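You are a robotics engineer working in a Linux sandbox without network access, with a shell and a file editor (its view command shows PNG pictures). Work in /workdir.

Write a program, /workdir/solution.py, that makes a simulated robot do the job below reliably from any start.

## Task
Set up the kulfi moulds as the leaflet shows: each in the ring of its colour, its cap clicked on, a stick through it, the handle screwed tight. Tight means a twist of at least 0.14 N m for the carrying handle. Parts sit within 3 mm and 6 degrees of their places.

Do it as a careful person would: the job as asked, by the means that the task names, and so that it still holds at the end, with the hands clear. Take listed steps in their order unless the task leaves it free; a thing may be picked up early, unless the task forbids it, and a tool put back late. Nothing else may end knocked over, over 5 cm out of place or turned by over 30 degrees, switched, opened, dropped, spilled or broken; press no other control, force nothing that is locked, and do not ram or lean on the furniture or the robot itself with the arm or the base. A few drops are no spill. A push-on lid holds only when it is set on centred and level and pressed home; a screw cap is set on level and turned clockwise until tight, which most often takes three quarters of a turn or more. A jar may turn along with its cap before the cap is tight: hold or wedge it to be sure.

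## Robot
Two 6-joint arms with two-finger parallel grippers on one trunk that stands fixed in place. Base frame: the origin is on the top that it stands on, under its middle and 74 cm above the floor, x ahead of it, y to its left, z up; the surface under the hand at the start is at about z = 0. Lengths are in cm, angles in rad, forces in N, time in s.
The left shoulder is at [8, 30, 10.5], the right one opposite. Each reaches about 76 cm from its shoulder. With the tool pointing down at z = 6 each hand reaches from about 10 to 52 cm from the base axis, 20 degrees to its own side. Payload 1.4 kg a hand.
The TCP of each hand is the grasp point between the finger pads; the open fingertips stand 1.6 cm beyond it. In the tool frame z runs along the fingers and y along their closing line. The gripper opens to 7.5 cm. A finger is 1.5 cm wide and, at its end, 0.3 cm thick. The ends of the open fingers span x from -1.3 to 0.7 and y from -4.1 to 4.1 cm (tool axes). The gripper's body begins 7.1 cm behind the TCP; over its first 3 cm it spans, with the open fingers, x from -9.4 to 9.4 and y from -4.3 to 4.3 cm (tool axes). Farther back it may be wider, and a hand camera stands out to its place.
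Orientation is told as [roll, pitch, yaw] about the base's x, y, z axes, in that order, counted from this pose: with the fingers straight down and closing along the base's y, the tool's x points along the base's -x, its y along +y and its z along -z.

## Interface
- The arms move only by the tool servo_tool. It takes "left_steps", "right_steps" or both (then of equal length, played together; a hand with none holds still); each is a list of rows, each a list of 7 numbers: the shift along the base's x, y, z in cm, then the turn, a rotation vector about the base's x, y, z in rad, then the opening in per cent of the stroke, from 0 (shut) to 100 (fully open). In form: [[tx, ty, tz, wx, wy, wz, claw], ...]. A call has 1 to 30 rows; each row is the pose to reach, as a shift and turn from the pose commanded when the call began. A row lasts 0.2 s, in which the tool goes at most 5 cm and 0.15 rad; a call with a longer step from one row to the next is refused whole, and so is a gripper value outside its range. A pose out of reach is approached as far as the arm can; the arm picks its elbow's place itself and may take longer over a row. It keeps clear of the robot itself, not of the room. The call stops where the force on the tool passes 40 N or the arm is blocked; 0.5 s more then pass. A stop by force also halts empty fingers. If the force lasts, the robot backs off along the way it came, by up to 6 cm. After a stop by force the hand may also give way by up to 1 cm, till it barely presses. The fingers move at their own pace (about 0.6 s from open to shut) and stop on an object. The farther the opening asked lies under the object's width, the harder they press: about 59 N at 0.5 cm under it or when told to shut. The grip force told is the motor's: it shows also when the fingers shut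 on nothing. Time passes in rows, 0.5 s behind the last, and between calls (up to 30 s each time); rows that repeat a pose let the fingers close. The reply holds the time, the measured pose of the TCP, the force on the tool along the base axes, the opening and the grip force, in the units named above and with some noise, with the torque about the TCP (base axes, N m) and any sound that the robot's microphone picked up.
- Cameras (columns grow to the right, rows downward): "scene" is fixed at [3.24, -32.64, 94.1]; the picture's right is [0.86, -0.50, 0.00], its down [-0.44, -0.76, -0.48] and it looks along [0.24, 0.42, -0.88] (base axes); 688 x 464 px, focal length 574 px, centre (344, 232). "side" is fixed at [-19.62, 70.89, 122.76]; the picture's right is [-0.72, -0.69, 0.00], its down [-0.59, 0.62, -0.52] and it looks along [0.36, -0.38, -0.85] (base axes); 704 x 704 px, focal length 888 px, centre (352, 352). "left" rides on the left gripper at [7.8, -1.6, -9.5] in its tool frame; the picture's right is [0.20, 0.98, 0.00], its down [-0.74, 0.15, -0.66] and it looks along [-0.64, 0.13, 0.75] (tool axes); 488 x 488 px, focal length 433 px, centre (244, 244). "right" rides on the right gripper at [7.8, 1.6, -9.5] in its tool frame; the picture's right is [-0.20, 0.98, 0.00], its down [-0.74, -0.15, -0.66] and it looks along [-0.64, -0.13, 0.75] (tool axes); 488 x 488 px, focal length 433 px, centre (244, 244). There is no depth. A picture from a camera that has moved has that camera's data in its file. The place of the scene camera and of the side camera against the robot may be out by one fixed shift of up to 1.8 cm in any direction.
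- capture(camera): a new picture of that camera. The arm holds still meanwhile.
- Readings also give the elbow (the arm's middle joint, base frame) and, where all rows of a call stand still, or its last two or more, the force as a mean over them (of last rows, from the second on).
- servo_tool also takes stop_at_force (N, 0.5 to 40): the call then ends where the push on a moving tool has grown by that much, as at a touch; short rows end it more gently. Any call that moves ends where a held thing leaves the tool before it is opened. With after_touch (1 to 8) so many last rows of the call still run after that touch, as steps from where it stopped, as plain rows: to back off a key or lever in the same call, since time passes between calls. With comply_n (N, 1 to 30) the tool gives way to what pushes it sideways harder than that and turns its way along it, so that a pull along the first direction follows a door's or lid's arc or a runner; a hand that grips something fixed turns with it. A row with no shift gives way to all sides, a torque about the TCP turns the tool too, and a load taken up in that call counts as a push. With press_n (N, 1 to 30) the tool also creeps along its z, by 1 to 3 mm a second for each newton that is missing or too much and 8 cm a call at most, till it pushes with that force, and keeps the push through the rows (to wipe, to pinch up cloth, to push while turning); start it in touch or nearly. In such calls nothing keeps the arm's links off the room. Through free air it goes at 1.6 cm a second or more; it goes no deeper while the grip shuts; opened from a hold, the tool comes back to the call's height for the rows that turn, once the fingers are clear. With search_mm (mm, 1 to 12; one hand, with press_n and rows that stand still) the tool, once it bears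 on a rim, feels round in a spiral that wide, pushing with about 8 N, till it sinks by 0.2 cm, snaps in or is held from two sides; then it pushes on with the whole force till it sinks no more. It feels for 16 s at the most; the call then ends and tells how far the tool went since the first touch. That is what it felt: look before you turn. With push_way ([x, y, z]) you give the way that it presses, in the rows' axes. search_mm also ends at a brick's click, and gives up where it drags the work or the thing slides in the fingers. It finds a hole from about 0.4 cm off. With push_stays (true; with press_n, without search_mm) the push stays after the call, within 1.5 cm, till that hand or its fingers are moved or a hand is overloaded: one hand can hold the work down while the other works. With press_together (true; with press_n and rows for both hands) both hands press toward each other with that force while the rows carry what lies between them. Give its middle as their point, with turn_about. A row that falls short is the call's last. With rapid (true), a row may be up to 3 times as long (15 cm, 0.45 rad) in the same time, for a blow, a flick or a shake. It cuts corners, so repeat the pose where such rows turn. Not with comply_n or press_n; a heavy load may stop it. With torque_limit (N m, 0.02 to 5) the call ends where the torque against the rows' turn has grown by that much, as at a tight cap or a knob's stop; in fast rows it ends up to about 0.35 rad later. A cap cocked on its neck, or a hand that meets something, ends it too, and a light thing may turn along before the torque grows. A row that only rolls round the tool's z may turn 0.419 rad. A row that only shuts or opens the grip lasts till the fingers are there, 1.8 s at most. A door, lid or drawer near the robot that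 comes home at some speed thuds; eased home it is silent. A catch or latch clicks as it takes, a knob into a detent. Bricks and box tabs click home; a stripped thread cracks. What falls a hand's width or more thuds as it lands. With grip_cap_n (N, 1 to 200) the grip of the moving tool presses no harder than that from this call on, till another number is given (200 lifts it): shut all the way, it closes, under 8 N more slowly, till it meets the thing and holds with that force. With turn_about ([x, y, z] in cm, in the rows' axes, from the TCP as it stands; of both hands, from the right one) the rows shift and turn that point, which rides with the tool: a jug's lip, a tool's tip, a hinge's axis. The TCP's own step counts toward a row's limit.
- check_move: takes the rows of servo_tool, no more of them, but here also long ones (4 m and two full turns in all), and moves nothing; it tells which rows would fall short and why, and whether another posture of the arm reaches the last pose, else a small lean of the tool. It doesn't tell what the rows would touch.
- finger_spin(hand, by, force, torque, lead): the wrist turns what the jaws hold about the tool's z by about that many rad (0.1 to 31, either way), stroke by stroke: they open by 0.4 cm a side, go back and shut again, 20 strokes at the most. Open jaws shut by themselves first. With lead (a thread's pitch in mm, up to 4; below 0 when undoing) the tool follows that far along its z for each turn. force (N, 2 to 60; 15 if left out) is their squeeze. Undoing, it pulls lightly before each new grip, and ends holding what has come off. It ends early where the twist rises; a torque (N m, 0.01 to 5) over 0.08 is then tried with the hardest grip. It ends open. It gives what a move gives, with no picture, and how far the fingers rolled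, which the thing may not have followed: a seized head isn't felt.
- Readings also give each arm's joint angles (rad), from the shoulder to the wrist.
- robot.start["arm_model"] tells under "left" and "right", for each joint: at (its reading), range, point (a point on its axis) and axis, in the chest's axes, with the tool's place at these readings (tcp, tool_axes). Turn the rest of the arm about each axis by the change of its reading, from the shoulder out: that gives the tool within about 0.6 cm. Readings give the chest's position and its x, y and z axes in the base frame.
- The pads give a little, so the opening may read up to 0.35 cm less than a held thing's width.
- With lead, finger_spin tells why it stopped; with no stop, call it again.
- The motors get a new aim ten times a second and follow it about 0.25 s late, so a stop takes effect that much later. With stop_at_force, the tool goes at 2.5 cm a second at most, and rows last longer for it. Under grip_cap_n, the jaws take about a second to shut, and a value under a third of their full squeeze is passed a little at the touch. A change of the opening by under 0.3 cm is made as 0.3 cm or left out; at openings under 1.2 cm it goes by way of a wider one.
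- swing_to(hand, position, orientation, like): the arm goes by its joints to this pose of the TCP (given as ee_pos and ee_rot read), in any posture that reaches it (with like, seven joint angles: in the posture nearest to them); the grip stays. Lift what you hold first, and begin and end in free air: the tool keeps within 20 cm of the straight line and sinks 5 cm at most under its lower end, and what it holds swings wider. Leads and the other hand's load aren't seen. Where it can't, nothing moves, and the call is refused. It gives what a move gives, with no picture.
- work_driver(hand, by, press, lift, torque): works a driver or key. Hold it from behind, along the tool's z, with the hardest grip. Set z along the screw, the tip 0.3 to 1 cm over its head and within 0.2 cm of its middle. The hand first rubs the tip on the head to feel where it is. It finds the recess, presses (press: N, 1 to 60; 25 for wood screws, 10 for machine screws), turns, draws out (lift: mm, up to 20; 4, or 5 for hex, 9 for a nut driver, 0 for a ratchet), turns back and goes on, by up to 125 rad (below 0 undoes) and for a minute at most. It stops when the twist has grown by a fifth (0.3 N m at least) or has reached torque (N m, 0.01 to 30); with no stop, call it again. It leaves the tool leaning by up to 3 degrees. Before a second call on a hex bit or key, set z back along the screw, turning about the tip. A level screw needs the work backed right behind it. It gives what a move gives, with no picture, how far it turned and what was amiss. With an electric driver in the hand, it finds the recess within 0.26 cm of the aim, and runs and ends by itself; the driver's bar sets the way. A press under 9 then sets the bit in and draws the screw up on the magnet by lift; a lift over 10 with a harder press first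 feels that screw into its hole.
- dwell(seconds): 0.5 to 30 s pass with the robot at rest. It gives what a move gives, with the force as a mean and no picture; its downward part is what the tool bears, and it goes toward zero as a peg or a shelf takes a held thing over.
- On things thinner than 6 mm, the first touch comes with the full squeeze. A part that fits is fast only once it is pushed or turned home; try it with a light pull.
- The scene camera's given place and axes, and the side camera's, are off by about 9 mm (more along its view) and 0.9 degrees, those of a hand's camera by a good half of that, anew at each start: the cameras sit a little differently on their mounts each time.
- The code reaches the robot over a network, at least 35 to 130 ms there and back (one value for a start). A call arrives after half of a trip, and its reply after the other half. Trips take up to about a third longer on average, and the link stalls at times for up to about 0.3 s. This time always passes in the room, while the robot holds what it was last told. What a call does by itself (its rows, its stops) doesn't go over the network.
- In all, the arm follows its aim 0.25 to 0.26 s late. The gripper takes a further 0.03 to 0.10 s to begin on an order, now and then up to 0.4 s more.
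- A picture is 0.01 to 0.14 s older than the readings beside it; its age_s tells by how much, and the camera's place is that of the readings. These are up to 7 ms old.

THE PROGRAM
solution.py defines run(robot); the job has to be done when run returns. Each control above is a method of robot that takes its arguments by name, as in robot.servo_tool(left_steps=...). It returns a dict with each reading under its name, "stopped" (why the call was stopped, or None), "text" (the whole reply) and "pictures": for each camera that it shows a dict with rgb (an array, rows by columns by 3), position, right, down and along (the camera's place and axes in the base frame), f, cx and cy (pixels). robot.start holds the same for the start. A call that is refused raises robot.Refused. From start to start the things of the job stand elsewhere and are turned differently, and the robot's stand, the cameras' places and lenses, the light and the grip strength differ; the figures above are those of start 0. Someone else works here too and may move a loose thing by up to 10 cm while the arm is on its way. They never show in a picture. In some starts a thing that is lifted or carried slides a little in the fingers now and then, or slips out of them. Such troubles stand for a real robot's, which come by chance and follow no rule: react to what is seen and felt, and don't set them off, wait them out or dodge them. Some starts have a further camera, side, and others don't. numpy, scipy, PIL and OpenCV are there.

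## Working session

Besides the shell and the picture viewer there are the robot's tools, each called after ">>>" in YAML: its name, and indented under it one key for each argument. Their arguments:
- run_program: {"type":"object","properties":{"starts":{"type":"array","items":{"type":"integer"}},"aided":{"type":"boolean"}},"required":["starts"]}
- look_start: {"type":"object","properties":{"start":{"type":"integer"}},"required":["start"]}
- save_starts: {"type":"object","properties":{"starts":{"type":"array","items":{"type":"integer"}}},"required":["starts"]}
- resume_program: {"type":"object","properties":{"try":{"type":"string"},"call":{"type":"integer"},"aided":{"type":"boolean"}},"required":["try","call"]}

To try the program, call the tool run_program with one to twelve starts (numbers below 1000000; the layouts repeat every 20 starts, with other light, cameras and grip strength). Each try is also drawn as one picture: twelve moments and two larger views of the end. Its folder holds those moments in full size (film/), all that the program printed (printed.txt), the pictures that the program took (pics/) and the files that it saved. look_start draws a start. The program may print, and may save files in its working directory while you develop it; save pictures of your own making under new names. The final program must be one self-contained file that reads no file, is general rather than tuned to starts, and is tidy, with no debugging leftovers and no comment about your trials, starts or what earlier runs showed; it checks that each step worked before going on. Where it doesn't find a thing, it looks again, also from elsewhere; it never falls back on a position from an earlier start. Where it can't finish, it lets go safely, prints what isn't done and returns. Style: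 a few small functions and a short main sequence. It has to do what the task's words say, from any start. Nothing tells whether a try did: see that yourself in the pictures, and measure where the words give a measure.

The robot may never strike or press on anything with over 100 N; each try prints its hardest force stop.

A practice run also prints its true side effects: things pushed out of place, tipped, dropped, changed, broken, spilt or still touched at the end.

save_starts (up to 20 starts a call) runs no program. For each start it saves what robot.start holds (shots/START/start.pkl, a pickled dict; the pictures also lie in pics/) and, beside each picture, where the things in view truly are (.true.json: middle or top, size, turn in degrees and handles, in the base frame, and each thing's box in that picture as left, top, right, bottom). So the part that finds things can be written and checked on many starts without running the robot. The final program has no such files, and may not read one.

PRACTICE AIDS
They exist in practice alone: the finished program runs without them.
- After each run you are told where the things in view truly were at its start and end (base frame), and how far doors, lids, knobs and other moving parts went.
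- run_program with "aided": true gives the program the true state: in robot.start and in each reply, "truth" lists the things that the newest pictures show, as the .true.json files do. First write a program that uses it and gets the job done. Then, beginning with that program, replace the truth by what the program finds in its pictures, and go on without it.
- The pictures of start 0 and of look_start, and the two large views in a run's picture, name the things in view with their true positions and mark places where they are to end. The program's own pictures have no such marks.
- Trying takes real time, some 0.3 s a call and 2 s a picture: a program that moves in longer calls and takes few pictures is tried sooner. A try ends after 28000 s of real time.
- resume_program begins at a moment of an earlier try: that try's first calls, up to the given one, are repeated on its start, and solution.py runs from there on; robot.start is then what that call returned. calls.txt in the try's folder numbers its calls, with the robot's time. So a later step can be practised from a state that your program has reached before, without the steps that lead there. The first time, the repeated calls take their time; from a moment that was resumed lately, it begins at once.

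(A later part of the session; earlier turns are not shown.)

```bash
cd /workdir; cat src/80_look.py src/70_plan.py
```

```text
# ---------------------------------------------------------------- looking round

# Until the table has been looked at, the arms keep above all that may stand on it and in front of where the leaflet may lean.
UNSEEN = [Solid(shift([30, 0, 0]), (200, 200, 15)), Solid(shift([38, 0, 0]) @ turn(1, LEAFLET_LEAN) @ shift([30, 0, 0]), (30, 200, 200))]
RANDOM = np.random.default_rng(0)
POSTURES = RANDOM.uniform([-1.9, -1.1, 0.5, -0.3, -1.3, -1.9], [1.9, 1.2, 2.6, 1.45, 1.3, 1.9], (10, 1400, 6))
PARKINGS = np.array([[1.4, 0.05, 0.95, 1.4, 0, 0], [1.4, -0.4, 1.3, 1.4, 0, 0]])     # of the left arm: wide, and drawn in
ELBOW_ROOM = 76     # how far the arms may go to the left of the stand
CLOSE_UPS = np.array([turn(2, heading * DEG) @ turn(1, (90 + dip) * DEG) @ turn(2, (90 + spin) * DEG) @ shift([0, 0.2 * distance, -distance])
                      for heading, dip, spin, distance in grid(np.arange(0, 360, 12), [5, 15, 25, 35, 45, 55], [-60, -40, -20, 0, 20, 40, 60], [22, 26, 31, 37, 44])])


class Hand(Arm):
    """An arm with its camera, the postures that it looks from, and what it holds (held is that part's pose in the tool frame)."""

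    def __init__(self, robot, side):
        super().__init__(robot, side)
        self.camera, self.part, self.held = HandCamera(self), None, None
        self.parking, self.lookouts = PARKINGS[0] * [1 if side == "left" else -1, 1, 1, 1, 1, 1], None

    @property
    def load(self):
        return NO_BALLS if self.part is None else carried(self.held, self.part.balls)

    def check_grip(self):
        low, high = self.part.widths
        if not low < self.width < high:
            raise Failed(f"the {self.side} hand hasn't got the {self.part}")

    def holding(self, frame, height):
        """The tool pose, turned no more than need be, that has the held part at a height on a frame's axis."""
        now = inv(frame) @ self.pose @ self.held
        return frame @ shift(height * UP) @ inv(standing(pos(now), now[:3, 2])) @ now @ inv(self.held)

    def over(self, seat, height):
        """The tool pose that has the held part by height over its entry, on the arc along which the shoulder lowers it in."""
        return self.arc(self.holding(seat, self.part.entry - 0.25), pos(self.held), height + 0.25)

    def sight(self, points):
        """How well each point is seen from each lookout, from 0 to 1, and the way from it to the camera."""
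        cameras, points = np.float32(self.forward(self.lookouts) @ self.camera.mount), np.float32(points)
        local = apply(inv(cameras), points)
        across, down = np.moveaxis(local[..., :2] / np.maximum(local[..., 2:], 1), -1, 0)
        open_view = (abs(across) < 0.5) & (down > -0.5) & ((down < -0.14) | ((abs(across) < 0.23) & (down < 0.45)))
        return open_view * ((72 - np.linalg.norm(local, axis=-1)) / 27).clip(0, 1), pos(cameras)[:, None] - points

    def sight_from_above(self, points):
        sight, ways = self.sight(points)
        return sight * ((unit(ways)[..., 2] - 0.4) / 0.4).clip(0, 1), ways[:, 0]


class Watcher:
    """The two hands and the fixed cameras, and the scene as they have seen it."""

    def __init__(self, robot):
        self.robot, self.scene = robot, Scene()
        self.hands = [Hand(robot, "left"), Hand(robot, "right")]
        self.corrections = {name: np.eye(4) for name in ("scene", "side") if name in robot.start["pictures"]}
        self.bound(58)

    def bound(self, y):
        """Keeps the arms to the right of y, where there may be a wall, and picks their postures for parking and looking to suit."""
        self.wall = Solid(shift([30, y + 10, 0]), (200, 10, 200))
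        self.hands[0].parking = PARKINGS[int(y < 72)]
        for hand in self.hands:
            hand.lookouts = np.vstack([q[self.room(hand).gaps(q, FULL_OPENING).min(-1) > 3.5] for q in POSTURES])

    def other(self, hand):
        return self.hands[hand is self.hands[0]]

    def room(self, hand, *but, now=False):
        """What a hand has to keep clear of, now or once the other is parked."""
        known, other = UNSEEN + POLE if self.scene.spots is None else self.scene.solids(*but), self.other(hand)
        return Room(hand, known + [self.wall] + arm_solids(other, other.q if now else other.parking))

    def move(self, hand, q, within=0.01, margins=(2.5, 1.3)):
        """Takes a hand through free air to joint angles q, by the widest of the margins that leaves a way."""
        if abs(hand.q - q).max() > within:
            room = self.room(hand, hand.part, now=True)
            for stops in filter(None, (room.route(q, hand.load, hand.lookouts, margin) for margin in margins)):
                return hand.swing(stops)
            raise Failed("no clear way for the arm")

    def park(self, hand):
        self.move(hand, hand.parking, 0.15)

    def travel(self, hand, q):
        self.park(self.other(hand))
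        self.move(hand, q)

    def look(self, hand, picture=None):
        picture = picture or self.robot.capture(camera=hand.side)["pictures"][hand.side]
        view = hand.camera.view(picture, hand.width)
        other = self.other(hand)
        robot = POLE + arm_solids(hand, view.q)[:3] + arm_solids(other, other.q)[:-1]
        return view.without([solid.corners for solid in robot]).without([apply(other.pose, finger) for finger in hand_solids(other.width)], 8)

    def look_from(self, hand, q):
        self.travel(hand, q)
        return self.without_loads(self.look(hand))

    def without_loads(self, view):
        return view.without([solid.corners for hand in self.hands if hand.part for solid in hand.part.shape.solids(hand.pose @ hand.held)])

    def vantage(self, hand, tool, point):
        """The joint angles nearest to a tool pose at which the camera has a point well in sight, and not behind a held cap."""
        steps = grid([0, 2, 4, 6, 9, 12], [0, 2, 4, 6], [0, 10, 20, 30, 40])
        ahead = unit((tool @ hand.camera.mount)[:3, 2] * [1, 1, 0])
        tools = shift(steps[:, 1:2] * UP - steps[:, :1] * ahead) @ tool @ turn(1, steps[:, 2] * DEG)
        q, (across, down, along) = hand.inverse(tools), apply(inv(tools @ hand.camera.mount), point[None])[:, 0].T
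        gaps = self.room(hand, hand.part).gaps(q, hand.width, hand.load).min(-1)
        costs = steps @ [1, 1, 0.25] + 200 * (-0.42 - down / along).clip(0) + 200 * (abs(across) / along - 0.35).clip(0)
        costs += 80 * (down / along + 0.26).clip(0) * isinstance(hand.part, Cap)
        return q[np.where((joint_room(q) > 0.05) & (gaps >= min(gaps[0], 1.5)), costs, 1e3 + costs[0] + steps.sum(1)).argmin()]

    def watch(self, hand, point, *across):
        """Brings the other hand to where its camera has a clear, near view of a point by this one's fingers, square to some directions."""
        other, cameras = self.other(hand), shift(point) @ CLOSE_UPS
        other.opening = FULL_OPENING
        q = np.vstack([other.inverse(cameras @ inv(other.camera.mount)), other.lookouts[other.sight(point[None] - 3 * UP)[0][:, 0] * other.sight(point[None] + 5 * UP)[0][:, 0] > 0.9]])
        ways = pos(other.forward(q) @ other.camera.mount) - point
        askew = (unit(ways) @ np.transpose(across))**2
        costs = (4 * askew + 12 * askew**4).sum(1) + np.linalg.norm(ways, axis=1) / 15 + 0.15 * abs(q - other.q).sum(1) + 0.3 * (q[:, 4:]**2).sum(1)
        costs[len(cameras):] += 1.5
        best = np.argsort(np.where(joint_room(q) > 0.05, costs, np.inf))[:1000]
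        gaps = self.room(other, now=True).gaps(q[best], FULL_OPENING).min(-1)
        rays = point + unit(ways[best])[:, None] * np.arange(3, 16, 0.5)[:, None]
        hidden = 1 - np.min([solid.gap(rays).min(1) for solid in self.scene.things(hand.part)], 0).clip(0, 1.2)
        able = (joint_room(q[best]) > 0.05) & (gaps > 1.5)
        for k in best[able][np.argsort((costs[best] + 3 * hidden + 1.5 * (3.2 - gaps).clip(0))[able])[:20:3]]:
            with suppress(Failed):
                return self.move(other, q[k], margins=[2.5])
        raise Failed(f"the {other.side} hand can't get a view of the {hand.part}")

    def fixed_views(self):
        """Views from the fixed cameras, with the hands out of the way."""
        self.travel(self.hands[0], self.hands[0].parking)
        robot, views = POLE + [solid for hand in self.hands for solid in arm_solids(hand, hand.q)], {}
        for name, correction in self.corrections.items():
            picture = self.robot.capture(camera=name)["pictures"][name]
            views[name] = View(picture, correction @ camera_pose(picture)).without([solid.corners for solid in robot])
            views[name].grey = table_grey(views[name])
        return views

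    def scan(self, points, need, most):
        """Yields views of some points, up to so many a hand, each time from the lookout that shows most of what is still needed."""
        sights = {hand: hand.sight_from_above(points) for hand in self.hands}
        suited = np.argmax([np.sort(sight, 0)[-8:].sum(0) + 0.01 * sight.sum(0) for sight, _ in sights.values()], 0)
        for hand in sorted(self.hands, key=lambda hand: abs(hand.q - hand.parking).max() < 0.15):
            sight, eyes = sights[hand]
            own, fresh = need * (suited == self.hands.index(hand)), RANDOM.uniform(0.7, 1, len(eyes))
            enough = 0.015 * (need**2).sum()
            for _ in range(most):
                gains = (np.minimum(sight, own) * own).sum(1) * fresh
                if gains.max() <= enough:
                    break
                best = (gains / (6 + abs(hand.lookouts - hand.q).sum(1))).argmax()
                view = self.look_from(hand, hand.lookouts[best])
                own = (own - sight[best] * sample(view.free, view.pixels(points)).clip(0.3)).clip(0)
                fresh *= (np.linalg.norm(eyes - eyes[best], axis=1) / 12).clip(0, 1)
                yield view

    def spot_stand(self, view, low=(0, -50), high=(60, 50)):
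        """The stand's fit in a view, or None."""
        guess, score = Overhead([view], low, high).stand(self.scene.tops)
        fit = self.scene.fit_stand(view, guess) if score > 1.3 else None
        return fit if fit and fit.support > 0.65 - 0.035 * sum(mould.done for mould in self.scene.moulds) and fit.seen > 120 else None

    def spot_stand_askew(self, view):
        """The stand's fit in a view from an uncalibrated hand, which is turned toward the stand's known place if need be."""
        low, high = pos(self.scene.stand) - 22, pos(self.scene.stand) + 22
        for _ in range(3):
            fit = self.spot_stand(view, low, high)
            if fit:
                return fit
            ways = (unit(pos(stand - view.pose) + 5 * UP) for stand in (Overhead([view], low, high).stand(self.scene.tops)[0], self.scene.stand))
            view.pose = nudged(view.pose, [0, 0, 0, *np.cross(*ways)])
        return None

    def locate_stand(self):
        """Finds the stand roughly, with a fixed camera or else with the hands'."""
        points = grid(np.arange(20, 48, 4.0), np.arange(-36, 37, 4.0), [5])
        for views in (self.fixed_views().values(), self.scan(points, np.full(len(points), 2.0), 8)):
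            for fit in filter(None, map(self.spot_stand, views)):
                return self.scene.move_stand(fit.pose)
        raise Failed("the stand is nowhere to be seen")

    def sight_stand(self, hand):
        """Looks at the stand in postures that differ as much as they can."""
        sight, variety, sightings = hand.sight_from_above(apply(self.scene.stand, 1.3 * RING_PLACES + 5 * UP))[0].mean(1), 2.5, []
        for _ in range(10):
            q = hand.lookouts[(sight**1.5 * variety * RANDOM.uniform(0.8, 1, len(sight))).argmax()]
            variety = np.minimum(variety, np.linalg.norm((hand.lookouts - q) * [1, 1, 1, 1.5, 1.5, 1], axis=1))
            view = self.look_from(hand, q)
            sightings.append((view, self.spot_stand_askew(view)))
            if sum(fit is not None for _, fit in sightings) == 6:
                break
        return [(view, fit) for view, fit in sightings if fit]

    def calibrate(self, hand, anchored):
        """Calibrates a hand on the stand, which keeps its known place if anchored and not moved. Returns the views taken."""
        for _ in range(3):
            sightings = self.sight_stand(hand)
            if len(sightings) >= 4:
                stand, misfits = hand.camera.calibrate(sightings, level(sightings[-1][1].pose), 6)
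                if anchored and np.linalg.norm(difference(stand, self.scene.stand) * [1, 1, 1, 0, 0, 30]) < 1.5:
                    stand, misfits = hand.camera.calibrate(sightings, self.scene.stand, 0.05)
                if np.sort(misfits)[-2] < 10 and misfits[-1] < 25:
                    self.scene.move_stand(stand)
                    return [self.look(hand, view.picture) for view, _ in sightings]
            self.locate_stand()
        raise Failed(f"the {hand.side} hand's camera can't be calibrated")

    def get_ready(self):
        """Raises the hands, calibrates all cameras on the stand and maps the table."""
        for hand in self.hands:
            frame = shift(pos(hand.pose)) @ turn(2, hand.q[0])
            hand.line(frame @ shift([-1, 0, 11]) @ turn(1, -27 * DEG) @ inv(frame) @ hand.pose, 2.5)
        self.locate_stand()
        self.bound(pos(self.scene.stand)[1] + ELBOW_ROOM)
        first, second = sorted(self.hands, key=lambda hand: np.linalg.norm(pos(hand.base) - pos(self.scene.stand)))
        views = self.calibrate(first, False) + self.calibrate(second, True)
        views += self.scan(*self.unseen(views), 8)
        for name, view in self.fixed_views().items():
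            fit = self.spot_stand(view)
            if fit:
                self.corrections[name] = self.scene.stand @ inv(fit.pose)
                view.pose = self.corrections[name] @ view.pose
                views.append(view)
        self.scene.map_fixtures(self.overhead(views))
        self.find(self.scene.moulds + self.scene.caps + [self.scene.handle], views)

    def overhead(self, views):
        y = pos(self.scene.stand)[1]
        return Overhead(views, (-4, y - 58), (68, y + 58))

    def unseen(self, views):
        """Points of the table where parts may lie, and how many more good looks each needs."""
        overhead = self.overhead(views)
        points = overhead.places[::6, ::6] + 3 * UP
        looks = overhead.map("table", 3)[::6, ::6, 1] if views else 0 * points[..., 0]
        robot = POLE + [solid for hand in self.hands for solid in arm_solids(hand, hand.q)[:2]]
        open_ground = np.min([solid.gap(points - 2.8 * UP) for solid in robot + self.scene.things(*self.scene.parts)], 0) > 1
        wanted = open_ground & (abs(points[..., 0] - 28) < 27) & (abs(points[..., 1] - pos(self.scene.stand)[1] - 3) < 46)
        return points[wanted], (1.5 - looks[wanted]).clip(0)

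    def find_holder(self):
        middle = pos(self.scene.holder[0].pose) * [1, 1, 0] if self.scene.holder else pos(self.scene.stand) - [0, 26, 0]
        points = middle + grid([-6, 0, 6], [-9, 0, 9], [8])
        self.scene.map_holder(self.overhead(list(self.scan(points, np.full(len(points), 3.0), 5))))

    def find(self, parts, views, merits=(0.58, 0.52, 0.46, 0.42)):
        """Finds parts in some views, and takes more views for those that are missing or doubtful, asking less of each round."""
        for round_, least in enumerate(merits):
            overhead, doubts = self.overhead(views), []
            for part in sorted(parts, key=lambda part: part.shade == "white"):
                fit = self.scene.search(part, overhead, (2 + round_) * (4 if part.shade == "white" else 2)) if views else None
                part.pose = fit.pose if fit and fit.merit > least else None
                doubts += [apply(fit.pose, part.shape.core)[1]] if fit and 0.25 < fit.merit <= least else []
            parts = [part for part in parts if part.pose is None]
            if not parts:
                return
            points, need = self.unseen(views)
            if len(doubts) < len(parts):
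                views = views + list(self.scan(points, need + 0.3, 5))
            if doubts:
                views = views + list(self.scan(np.array(doubts), np.full(len(doubts), 1.8), 4))


# ---------------------------------------------------------------- planning grips

SPINS = headings(10)
HOVER = 2.5     # how high over its seat a part waits to be lined up


def squared(pose):
    """The pose of a round thing, spun so that its y axis is level if it leans."""
    x, y, z = pose[:3, 2]
    return pose if z > 0.995 else shift(pos(pose)) @ turn(2, np.arctan2(y, x)) @ turn(1, np.arccos(z))


def clamped(held):
    """A part's pose in the tool frame once the pads have centred and squared it."""
    point = pos(inv(held)) * UP
    return shift(pos(held @ shift(point)) * [1, 0, 1]) @ turn(1, np.arctan2(held[..., 0, 2], held[..., 2, 2])) @ shift(-point)


def rate(room, tools, offsets, opening, leeway):
    """What it costs to work at each tool pose and at its offsets: tight room, joints near their limits, jaws off level.

    Plans are made with as little leeway as will do, and carried out with some more.
    """
    q = room.arm.inverse(shift(offsets) @ tools)
    slant, spare = abs(tools[..., 2, 1]), joint_room(q).min(0)
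    able, costs = (spare > 0.06 - 0.1 * leeway) & (slant < 0.42 + 0.2 * leeway), np.full(spare.shape, np.inf)
    if able.any():
        gaps, (_, _, elbow, _, yaw, roll) = room.gaps(q[:, able], opening).min(0), q[0, able].T
        tight = 0.4 * (2 - gaps).clip(0)**2 + 10 * (0.15 - gaps).clip(0)
        costs[able] = (np.where(gaps.min(-1) > 0.15 - leeway, tight.sum(-1), np.inf) + 5 * slant[able]
                       + 30 * (0.25 - spare[able]).clip(0)**2 + 0.6 * yaw**2 + 0.4 * roll**2 + 45 * (1.05 - elbow).clip(0)**2)
    return costs


def tilt(tools):
    return np.arccos(-tools[..., 2, 2].clip(-1, 1)) / DEG


def likeness(tools, tool):
    return 1 - np.tanh(3 * np.linalg.norm(rotvec(tools @ inv(tool)), axis=-1))


def rate_takes(room, part, grips, leeway):
    """Tool poses, by grip and spin, to take a part, and their costs."""
    tools = squared(part.pose) @ SPINS @ grips[:, None]
    way = part.approach(tools)
    costs = rate(room, tools, np.array([0 * way, way / 2, way, 0 * way + part.lift * UP]), part.opening, leeway)
    costs += sum(3 * likeness(tools, tool)**0.3 for tool in part.failed_tools)
    return tools, costs + (0.04 * abs(tilt(grips) - part.best_tilt) + 6 * abs(grips[:, 2, 1]))[:, None]


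def rate_puts(room, part, grips, goal, depth, leeway):
    """Tool poses, by grip and spin, to put a part at goal from by depth higher up, and their costs."""
    tools = squared(goal) @ SPINS @ grips[:, None]
    return tools, rate(room, tools, np.outer([0, 0.5, 1], (depth + HOVER) * UP)[:, None, None], part.widths[1] + 1.3, leeway)


def awkwardness(job, hand, part):
    """What speaks against a hand for taking a part home: its failed goes there, and too little room for the other hand to watch."""
    own, other = (np.linalg.norm(pos(job.scene.home(part.ring, 10) - arm.base)) for arm in (hand, job.other(hand)))
    return 3 * job.setbacks[hand, type(part), part.ring] + part.thin * (max(28 - other, 0) + 0.15 * (min(own, 35) - 27))


class Move:
    """The cheapest way for one of some hands to take a part to a goal: its home, or a place on the table."""

    def __init__(self, job, hands, part, goal=None, leeway=0, under_way=False):
        self.part, self.goal, self.leeway, self.cost, grips = part, goal, leeway, np.inf, part.grips(goal)
        for hand in hands:
            room = job.room(hand)
            room.solids += job.scene.stacks(part) if goal is None else []
            tools, takes = rate_takes(room, part, grips, leeway)
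            takes += (0.7 * (tilt(grips) - part.most_tilt).clip(0)[:, None] if goal is None else 0) - 2 * under_way * likeness(tools, hand.pose)
            able = np.flatnonzero(takes.min(1) < np.inf)
            if len(able):
                _, puts = rate_puts(job.room(hand, part), part, inv(clamped(inv(grips[able]))), *self.ending(job.scene), leeway)
                if part is job.scene.handle and goal is None:
                    puts = np.max([np.roll(puts, k, 1) for k in range(-3, 4)], 0)     # it takes room to turn
                costs = takes[able].min(1) + puts.min(1) + (awkwardness(job, hand, part) if goal is None else 0)
                if costs.min() < self.cost:
                    grip = able[costs.argmin()]
                    self.cost, self.hand, self.tool = costs.min(), hand, tools[grip, takes[grip].argmin()]

    def ending(self, scene):
        """Where the part is let go, and how deep it goes in to get there."""
        part = self.part
        return (scene.home(part.ring, part.seat), part.entry - part.seat) if self.goal is None else (self.goal, 1.0)


def hemmed_in(job, part):
    """Whether the filled stand would leave no good way to take a part."""
    rooms = [Room(hand, job.room(hand).solids + job.scene.stacks(part)) for hand in job.hands]
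    return part.pose is not None and min(rate_takes(room, part, part.grips(None), 0)[1].min() for room in rooms) > 9


def staging_places(job, part, count=10):
    """Free places on the table that suit both the hand nearest to a part and the one nearest to its home."""
    spots, room = job.scene.free_spots(part)
    costs = 0.5 * (9 - room).clip(0) + np.where(room < 4.5, np.inf, 0)
    for end in (part.middle, pos(job.scene.home(part.ring, 0))):
        base = min((pos(hand.base) for hand in job.hands), key=lambda p: np.linalg.norm(p - end))
        costs += (np.linalg.norm(pos(spots) - base, axis=1) - 33)**2 / 60 + np.linalg.norm(pos(spots) - end, axis=1) / 25
    while count and costs.min() < np.inf:
        spot, count = spots[costs.argmin()], count - 1
        costs[np.linalg.norm(pos(spots) - pos(spot), axis=1) < 5] = np.inf
        yield spot


def placed(part, pose, ring=None):
    """A stand-in for a part that lies elsewhere or is meant for another ring."""
    part = copy.copy(part)
    part.pose, part.ring = pose, part.ring if ring is None else ring
    return part


def options(job, parts, leeway):
    """Moves that take one of the parts home, or else to where it can be taken home from, each with what it costs in all."""
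    def plan(part, goal=None):
        return Move(job, job.hands, part, goal, leeway)

    found = [(move.cost - 6, move) for move in map(plan, parts)]
    for part in parts if min(cost for cost, _ in found) > 3 and not parts[0].done else []:
        spots = list(staging_places(job, part))
        moves = [plan(part, spot) for spot in spots if not part.thin]
        found += [(move.cost / 2 + plan(placed(part, move.goal)).cost, move) for move in moves if move.cost < np.inf]
        if (part.lying or part.thin) and min(cost for cost, _ in found) > 15:
            for spot, move in ((spot, plan(part, lying)) for spot in spots[:3] for lying in job.scene.lying_at(spot, part.shape)):
                if move.cost < np.inf:
                    turned = placed(part, move.goal)
                    found.append((5 + move.cost / 2 + min(plan(turned).cost, np.inf if part.thin else plan(turned, spot).cost), move))
    return found


def next_move(job, parts):
    """The best move for any of the parts, or None."""
    for leeway in (0, 0.3, 0.6, 1.0):
        cost, move = min(options(job, parts, leeway), key=lambda option: option[0])
        if cost < np.inf:
            return move
    return None
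```

```bash
cd /workdir; cat src/50_things.py; cat dev/ev.sh dev/off.py dev/vm.py; ls dev runs | head -120
```

```text
# ---------------------------------------------------------------- shapes

MOULD = Turned([(1.19, 0, 2.19, 7.67), (2.19, 7.67, 2.19, 8.8)], [(1.19, 0), (2.19, 8.8), (2.045, 8.8)])
CAP = Turned([(2.52, 0, 2.52, 1.01), (0.84, 1, 0.84, 1.89)], [(2.52, 0), (2.52, 1.01), (0.84, 1.03), (0.84, 1.89), (0.55, 1.89)])
STICK = Turned([(0.3, 0, 0.3, 13.5)], [(0.3, 0), (0.3, 13.5)])
STICK_IN_HOLDER = Turned([(0.3, 3.5, 0.3, 13.5)], [(0.38, 3.5), (0.3, 13.5)])
HANDLE = Turned([(0.98, 0, 0.98, 1.27), (0.98, 1.27, 0.41, 1.84), (0.41, 1.84, 0.41, 9.8), (0.5, 9.8, 1.57, 10.1), (1.57, 10.1, 1.57, 11.8), (1.57, 11.8, 1.12, 12.1)],
                [(0.98, 0), (0.98, 1.27), (1.57, 10.1), (1.57, 11.8, -1, 0), (1.12, 12.1)])
KNOB = Turned([(1.57, 10.1, 1.57, 12.1)], [(1.57, 12.1)])
RING = Turned([], [(2.74, 5, -1, 0.12), (2.74, 4.9, 0.12, 1), (1.96, 5, 0.4, 1), (1.82, 4.6, -1, 0.1)])
RING_EDGE = Turned([], [(2.74, 5)])
PLATE = Turned([], [(10, 4.85, -1, 0.2)])
RING_PLACES = pos(turn(2, np.arange(6) * 60 * DEG) @ shift([7, 0, 0]))
HOLDER_PLACES = grid([-2, 2], [-5, 0, 5], [0.9])
SHAFT = Turned([(0.3, 4, 0.3, 13.5)], [(0.3, 13.5)])
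BOARD = Slab((14.5, 11), 0.9)
LEAFLET, LEAFLET_LEAN = Slab((9.5, 21), 0.2), 28 * DEG


def headings(step, most=180):
    return turn(2, np.arange(-most, most + (most < 180), step) * DEG)


def leaning(tilt, height, step=360):
    """Poses of a thing that leans by tilt toward each heading, with its foot at that height."""
    return list(shift(height * UP) @ headings(step) @ turn(1, tilt * DEG))


# ---------------------------------------------------------------- finding things

class Overhead:
    """What some views show of a part of the table, as maps at chosen heights."""

    CELL = 0.5

    def __init__(self, views, low, high):
        axes = [np.arange(a, b, self.CELL) for a, b in zip(low[:2], high[:2])]
        self.views, self.places = views, grid(*axes, [0]).reshape(len(axes[0]), -1, 3)
        self.bounds, self.maps = (low, high), {}

    def map(self, shade, z):
        """The weighted votes for a shade, and the weights."""
        if (shade, z) not in self.maps:
            shades, points = list(SHADES) if shade in SHADES else [shade], self.places.reshape(-1, 3) + z * UP
            votes = np.zeros((len(shades), len(points), 2), np.float32)
            for view in self.views:
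                uv = view.pixels(points)
                seen = np.flatnonzero(sample(view.free, uv))
                weights = (view.f / 13 / np.linalg.norm(points[seen] - pos(view.pose), axis=-1)).clip(0, 1.3)**2
                undazzled = weights * sample(view.undazzled, uv[seen])
                for name, tally in zip(shades, votes):
                    weight = undazzled if name in HUES else weights
                    tally[seen] += np.c_[view.tint(name, uv[seen]) * weight, weight]
            self.maps.update({(name, z): tally.reshape(len(self.places), -1, 2) for name, tally in zip(shades, votes)})
        return self.maps[shade, z]

    def share(self, shade, cuts):
        """For each place, the share of the shade under masks, given as (height, mask), that are centred on it."""
        votes = sum(cv2.filter2D(self.map(shade, z), -1, mask.astype(np.float32), borderType=cv2.BORDER_CONSTANT) for z, mask in cuts)
        return votes[..., 0] / (votes[..., 1] + 0.08 * sum(mask.sum() for _, mask in cuts) + 1e-6)

    def window(self, radius):
        steps = np.arange(-round(radius / self.CELL), round(radius / self.CELL) + 1) * self.CELL
        return grid(steps, steps, [0]).reshape(len(steps), -1, 3)

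    def likely(self, shape, shade, rests, count=1, allowed=1):
        """The poses at which the shade best fills the shape and not its surroundings."""
        rests = np.array([shift(-apply(rest, shape.core).mean(0) * [1, 1, 0]) @ rest for rest in rests])
        scores, window = [], self.window(shape.size + 1.6)
        for rest in rests:
            heights = np.round(2 * apply(rest, shape.core)[:, 2]) / 2
            cuts = [(z, apply(inv(rest), window + z * UP)) for z in (heights if np.ptp(heights) > 2 else heights[len(heights) // 2:][:1])]
            inner = self.share(shade, [(z, shape.inside(points, 0.1)) for z, points in cuts])
            inner += 0.7 * self.share("black", [(z, KNOB.inside(points, 0.1)) for z, points in cuts]) - 0.4 if shape is HANDLE else 0
            scores.append(inner - 0.8 * self.share(shade, [(z, shape.inside(points, 1.6) & ~shape.inside(points, 0.5)) for z, points in cuts]))
        scores, poses, alike = np.array(scores) * allowed, [], rests[:, :3, 2] @ rests[:, :3, 2].T > 0.85
        while len(poses) < count and scores.max() > 0.15:
            k, i, j = np.unravel_index(scores.argmax(), scores.shape)
            poses.append(shift(self.places[i, j]) @ rests[k])
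            near = np.linalg.norm(self.places - self.places[i, j], axis=-1) < max(3, shape.size - 5)
            scores[:, near] *= 0.75 * ~alike[k, :, None]
        return poses

    def stand(self, tops):
        """The stand's likeliest pose and its score, from the circles (height, inner radius, outer radius) in which each ring's colour shows."""
        radii, turns, scores = np.linalg.norm(self.window(5), axis=-1), headings(3), 0
        for shade, place, circles in zip(COLOURS, RING_PLACES, tops):
            if shade in HUES:
                match = self.share(shade, [(z, (radii >= inner) & (radii < outer)) for z, inner, outer in circles])
                match -= self.share(shade, [(z, abs(radii - outer - 1.3) < 0.6) for z, _, outer in circles])
                steps = np.round(apply(turns, place[None])[:, 0, :2] / self.CELL).astype(int) + 14
                scores += np.array([np.pad(match.clip(0), 14)[i:, j:][:match.shape[0], :match.shape[1]] for i, j in steps])
        k, i, j = np.unravel_index(scores.argmax(), scores.shape)
        return shift(self.places[i, j]) @ turns[k], scores.max()


def filling(view, shape, shade, pose):
    """How much of the shape is in sight, and how much of that has the shade."""
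    uv = view.pixels(apply(pose, shape.flesh))
    free = sample(view.free, uv) * (sample(view.undazzled, uv) if shade in HUES else 1)
    return free.mean(), ((view.tint(shade, uv) * free).sum() + 0.2) / (free.sum() + 0.5)


def filled(views, shape, shade, pose):
    """How much of the shape has the shade in some views. Sheen may hide a hue in some of them, but can't feign it."""
    return (max if shade in HUES else np.mean)([filling(view, shape, shade, pose)[1] for view in views])


def refine(shape, shade, guess, views, slack, slip=1.5):
    """Fits a thing of one shade in the views that show it best. Its merit says how well it fits."""
    scales = [view.f / np.linalg.norm(pos(guess) - pos(view.pose)) for view in views]
    worth = [np.prod(filling(view, shape, shade, guess)) * scale for view, scale in zip(views, scales)]
    best = [k for k in np.argsort(worth)[::-1][:4] if worth[k] >= 0.3 * max(worth)]
    views, slip = [views[k] for k in best], slip if len(best) > 1 else 0.01
    reaches = np.round(max(scales[best[0]] / 13, 1) * np.array([12, 8, 5, 4]))
    rough = shade in SHADES and Fit(shape.silhouette, guess, [view.tinted(shade) for view in views], np.multiply(slack, [1, 1, 0.15, 0.2, 0.2, 1]), reaches, slip)
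    fit = Fit(shape, guess, views, slack, (5, 4, 3, 2, 2), slip, rough.x if rough else None)
    fit.merit = fit.support * filled(views, shape, shade, fit.pose) * fit.seen / (fit.seen + 20)
    if shape is STICK:
        fit.merit *= 1.25
    if shape is HANDLE:
        fit.merit *= (0.6 + filled(views, KNOB, "black", fit.pose)) * fit.seen / (fit.seen + 60)
    return fit


def look_closely(shape, shade, guess, views, slack):
    """Fits a thing that lies within a centimetre of a guess in near views."""
    steps = grid(*[0.35 * np.arange(-int(room / 0.35), int(room / 0.35) + 1) for room in slack[:3]])
    starts = [np.r_[step, np.zeros(3 + 2 * len(views))] for step in steps[np.linalg.norm(steps / slack[:3], axis=1) < 1.01]]
    fits = [Fit(shape, guess, views, slack, (8, 6, 4, 3, 2, 2), start=start) for start in starts]
    fits += [refine(shape, shade, guess, views, slack)] if len(views) == 1 else []
    for fit in fits:
        fit.filled = filled(views, shape, shade, fit.pose)
    return max(fits, key=lambda fit: fit.support * (1 + fit.filled) * fit.seen / (fit.seen + 20) * np.exp(-0.02 * np.sum((fit.x[:6] / slack)**2)))
#!/bin/bash
# ev.sh run [grep-v pattern]
grep -a -v -E "${2:-settle|let_go}" /workdir/runs/$1/events.txt | grep -a -E '^c[0-9]' | cut -d' ' -f2,4- | sed 's/\[ */[/g; s/  */ /g' | cut -c1-${3:-130}
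exec(open('/workdir/dev/l2.py').read())
def ev(*a): pass
def checkpoint(j): pass
def offline(run,k):
    S=pickle.load(open(f'/workdir/runs/{run}/states.pkl','rb'));st=S[k]
    job=Job.__new__(Job);sc=job.scene=Scene();job.corrections=st['corr'];job.missed=[];job.setbacks=Counter()
    sc.stand,sc.spots=st['stand'],st['spots']
    if 'fixtures' in st: st['leaflet'],st['holder']=st['fixtures'][:2],st['fixtures'][2:]
    for n in('boards','leaflet','holder','clutter'): setattr(sc,n,[Solid(*x) for x in st[n]])
    for p,d in zip(sc.parts,st['parts']): vars(p).update(d)
    job.hands=[]
    for side,d,d0 in zip(('left','right'),st['hands'],S[0]['hands']):
        h=Hand.__new__(Hand);h.side=side;h.nominal=BASES[side];c=h.camera=HandCamera.__new__(HandCamera);c.arm=h;c.mount,c.told,c.grey=d['mount'],d['told'],d['grey']
        h.q,h.width,h.base,h.offset,h.aim,h.opening,h.held,h.lookouts=d['q'],d['width'],d['base'],d['offset'],d['aim'],d['opening'],d['held'],d0['lookouts']
        h.part=None if d['part'] is None else sc.parts[d['part']];h.parking=PARKINGS[0]*[-1,1,1,1,1,1];job.hands.append(h)
    y=pos(S[0]['stand'])[1]+ELBOW_ROOM;job.wall=Solid(shift([30,y+10,0]),(200,10,200));job.hands[0].parking=PARKINGS[int(y<72)]
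    return job
def tiltof(P): return np.round(np.arccos(np.clip(abs(P[...,2,2]),0,1))/DEG)
# usage: vm.py run pic [pic...]  -> v/m.png
exec(open('/workdir/dev/l2.py').read())
def marked(r,n,lg,k=1.0,mask=False):
    im=np.array(Image.open(picfile(r,lg,n)).convert('RGB'));im=cv2.resize(im,None,fx=k,fy=k,interpolation=cv2.INTER_CUBIC);t=f'{r} p{n}'
    for m,col in zip([m for m in lg['marks'] if m['view'] and m['view']['n']==n],[(255,0,0),(0,255,255),(255,255,0),(255,0,255)]*3):
        for p in (m['uv']+.5)*k-.5:
            if abs(p).max()<5000: cv2.circle(im,tuple(np.round(p).astype(int).tolist()),1,col,-1)
        t+=f"\n{m['shape']} m{m['merit']:.2f} s{m['support']:.2f}"
        last=m
    if mask and '\n' in t:
        f=np.unpackbits(last['view']['free'])[:488*488].reshape(488,488);f=cv2.resize(f,None,fx=k,fy=k,interpolation=cv2.INTER_NEAREST)
        for c in cv2.findContours(f,cv2.RETR_LIST,cv2.CHAIN_APPROX_SIMPLE)[0]: cv2.polylines(im,[c],True,(0,255,0),1)
    return label(Image.fromarray(im),t)
if __name__=='__main__':
    ims=[];k=float(sys.argv[1]);cols=int(sys.argv[2])
    for a in sys.argv[3:]:
        if 'start' in a: r=a;lg=L(r)
        else: ims.append(marked(r,int(a.rstrip('m')),lg,k,a.endswith('m')))
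    w,h=max(i.size[0] for i in ims),max(i.size[1] for i in ims);out=Image.new('RGB',(w*cols,h*((len(ims)-1)//cols+1)))
    for i,im in enumerate(ims): out.paste(im,(i%cols*w,i//cols*h))
    out.save('/workdir/v/m.png')
dev:
base0.py
base1.py
c10.py
c2.py
c3.py
c4.py
c5.py
c6.py
c7.py
c8.py
c9.py
c9b.py
cal.pkl
cal1.py
calls.py
col1.py
col2.py
col3.py
cover.py
cover2.py
d1.py
d2.py
dry.py
dryall.sh
dyn.py
e1.py
e2.py
e3.py
e4.py
e5.py
e6.py
e7.py
e8.py
ed.py
ev.sh
f3.py
f4.py
f5.py
f6.py
fake.py
fing.py
fing2.py
g1.py
g2.py
g3.py
g4.py
h1.py
h2.py
h3.py
h4.py
h5.py
h6.py
k1.py
kin0.py
l2.py
lag.py
lib.py
lm.py
mont.py
off.py
p1.py
qs.py
r1.py
s1.py
slack.py
slack2.py
slack3.py
stiff.py
t1.py
t2.py
t3.py
t_43.py
t_62.py
t_77.py
t_78.py
t_aim.py
t_blk.py
t_blk2.py
t_body.py
t_cal58.py
t_capstat.py
t_dw.py
t_handle.py
t_hem.py
t_hem2.py
t_jam.py
t_mem.py
t_mend.py
t_noway.py
t_np.py
t_np2.py
t_np3.py
t_or.py
t_or2.py
t_pair.py
t_plan.py
t_probe.py
t_probe2.py
t_probe3.py
t_put.py
t_route.py
t_seat.py
t_self.py
t_self2.py
t_self3.py
t_st2.py
t_st3.py
t_stand.py
t_stand2.py
t_stick.py
t_stroke.py
t_survey.py
t_watch.py
t_white.py
t_x.py
top.py
vis0.py
vis1.py
vm.py
```

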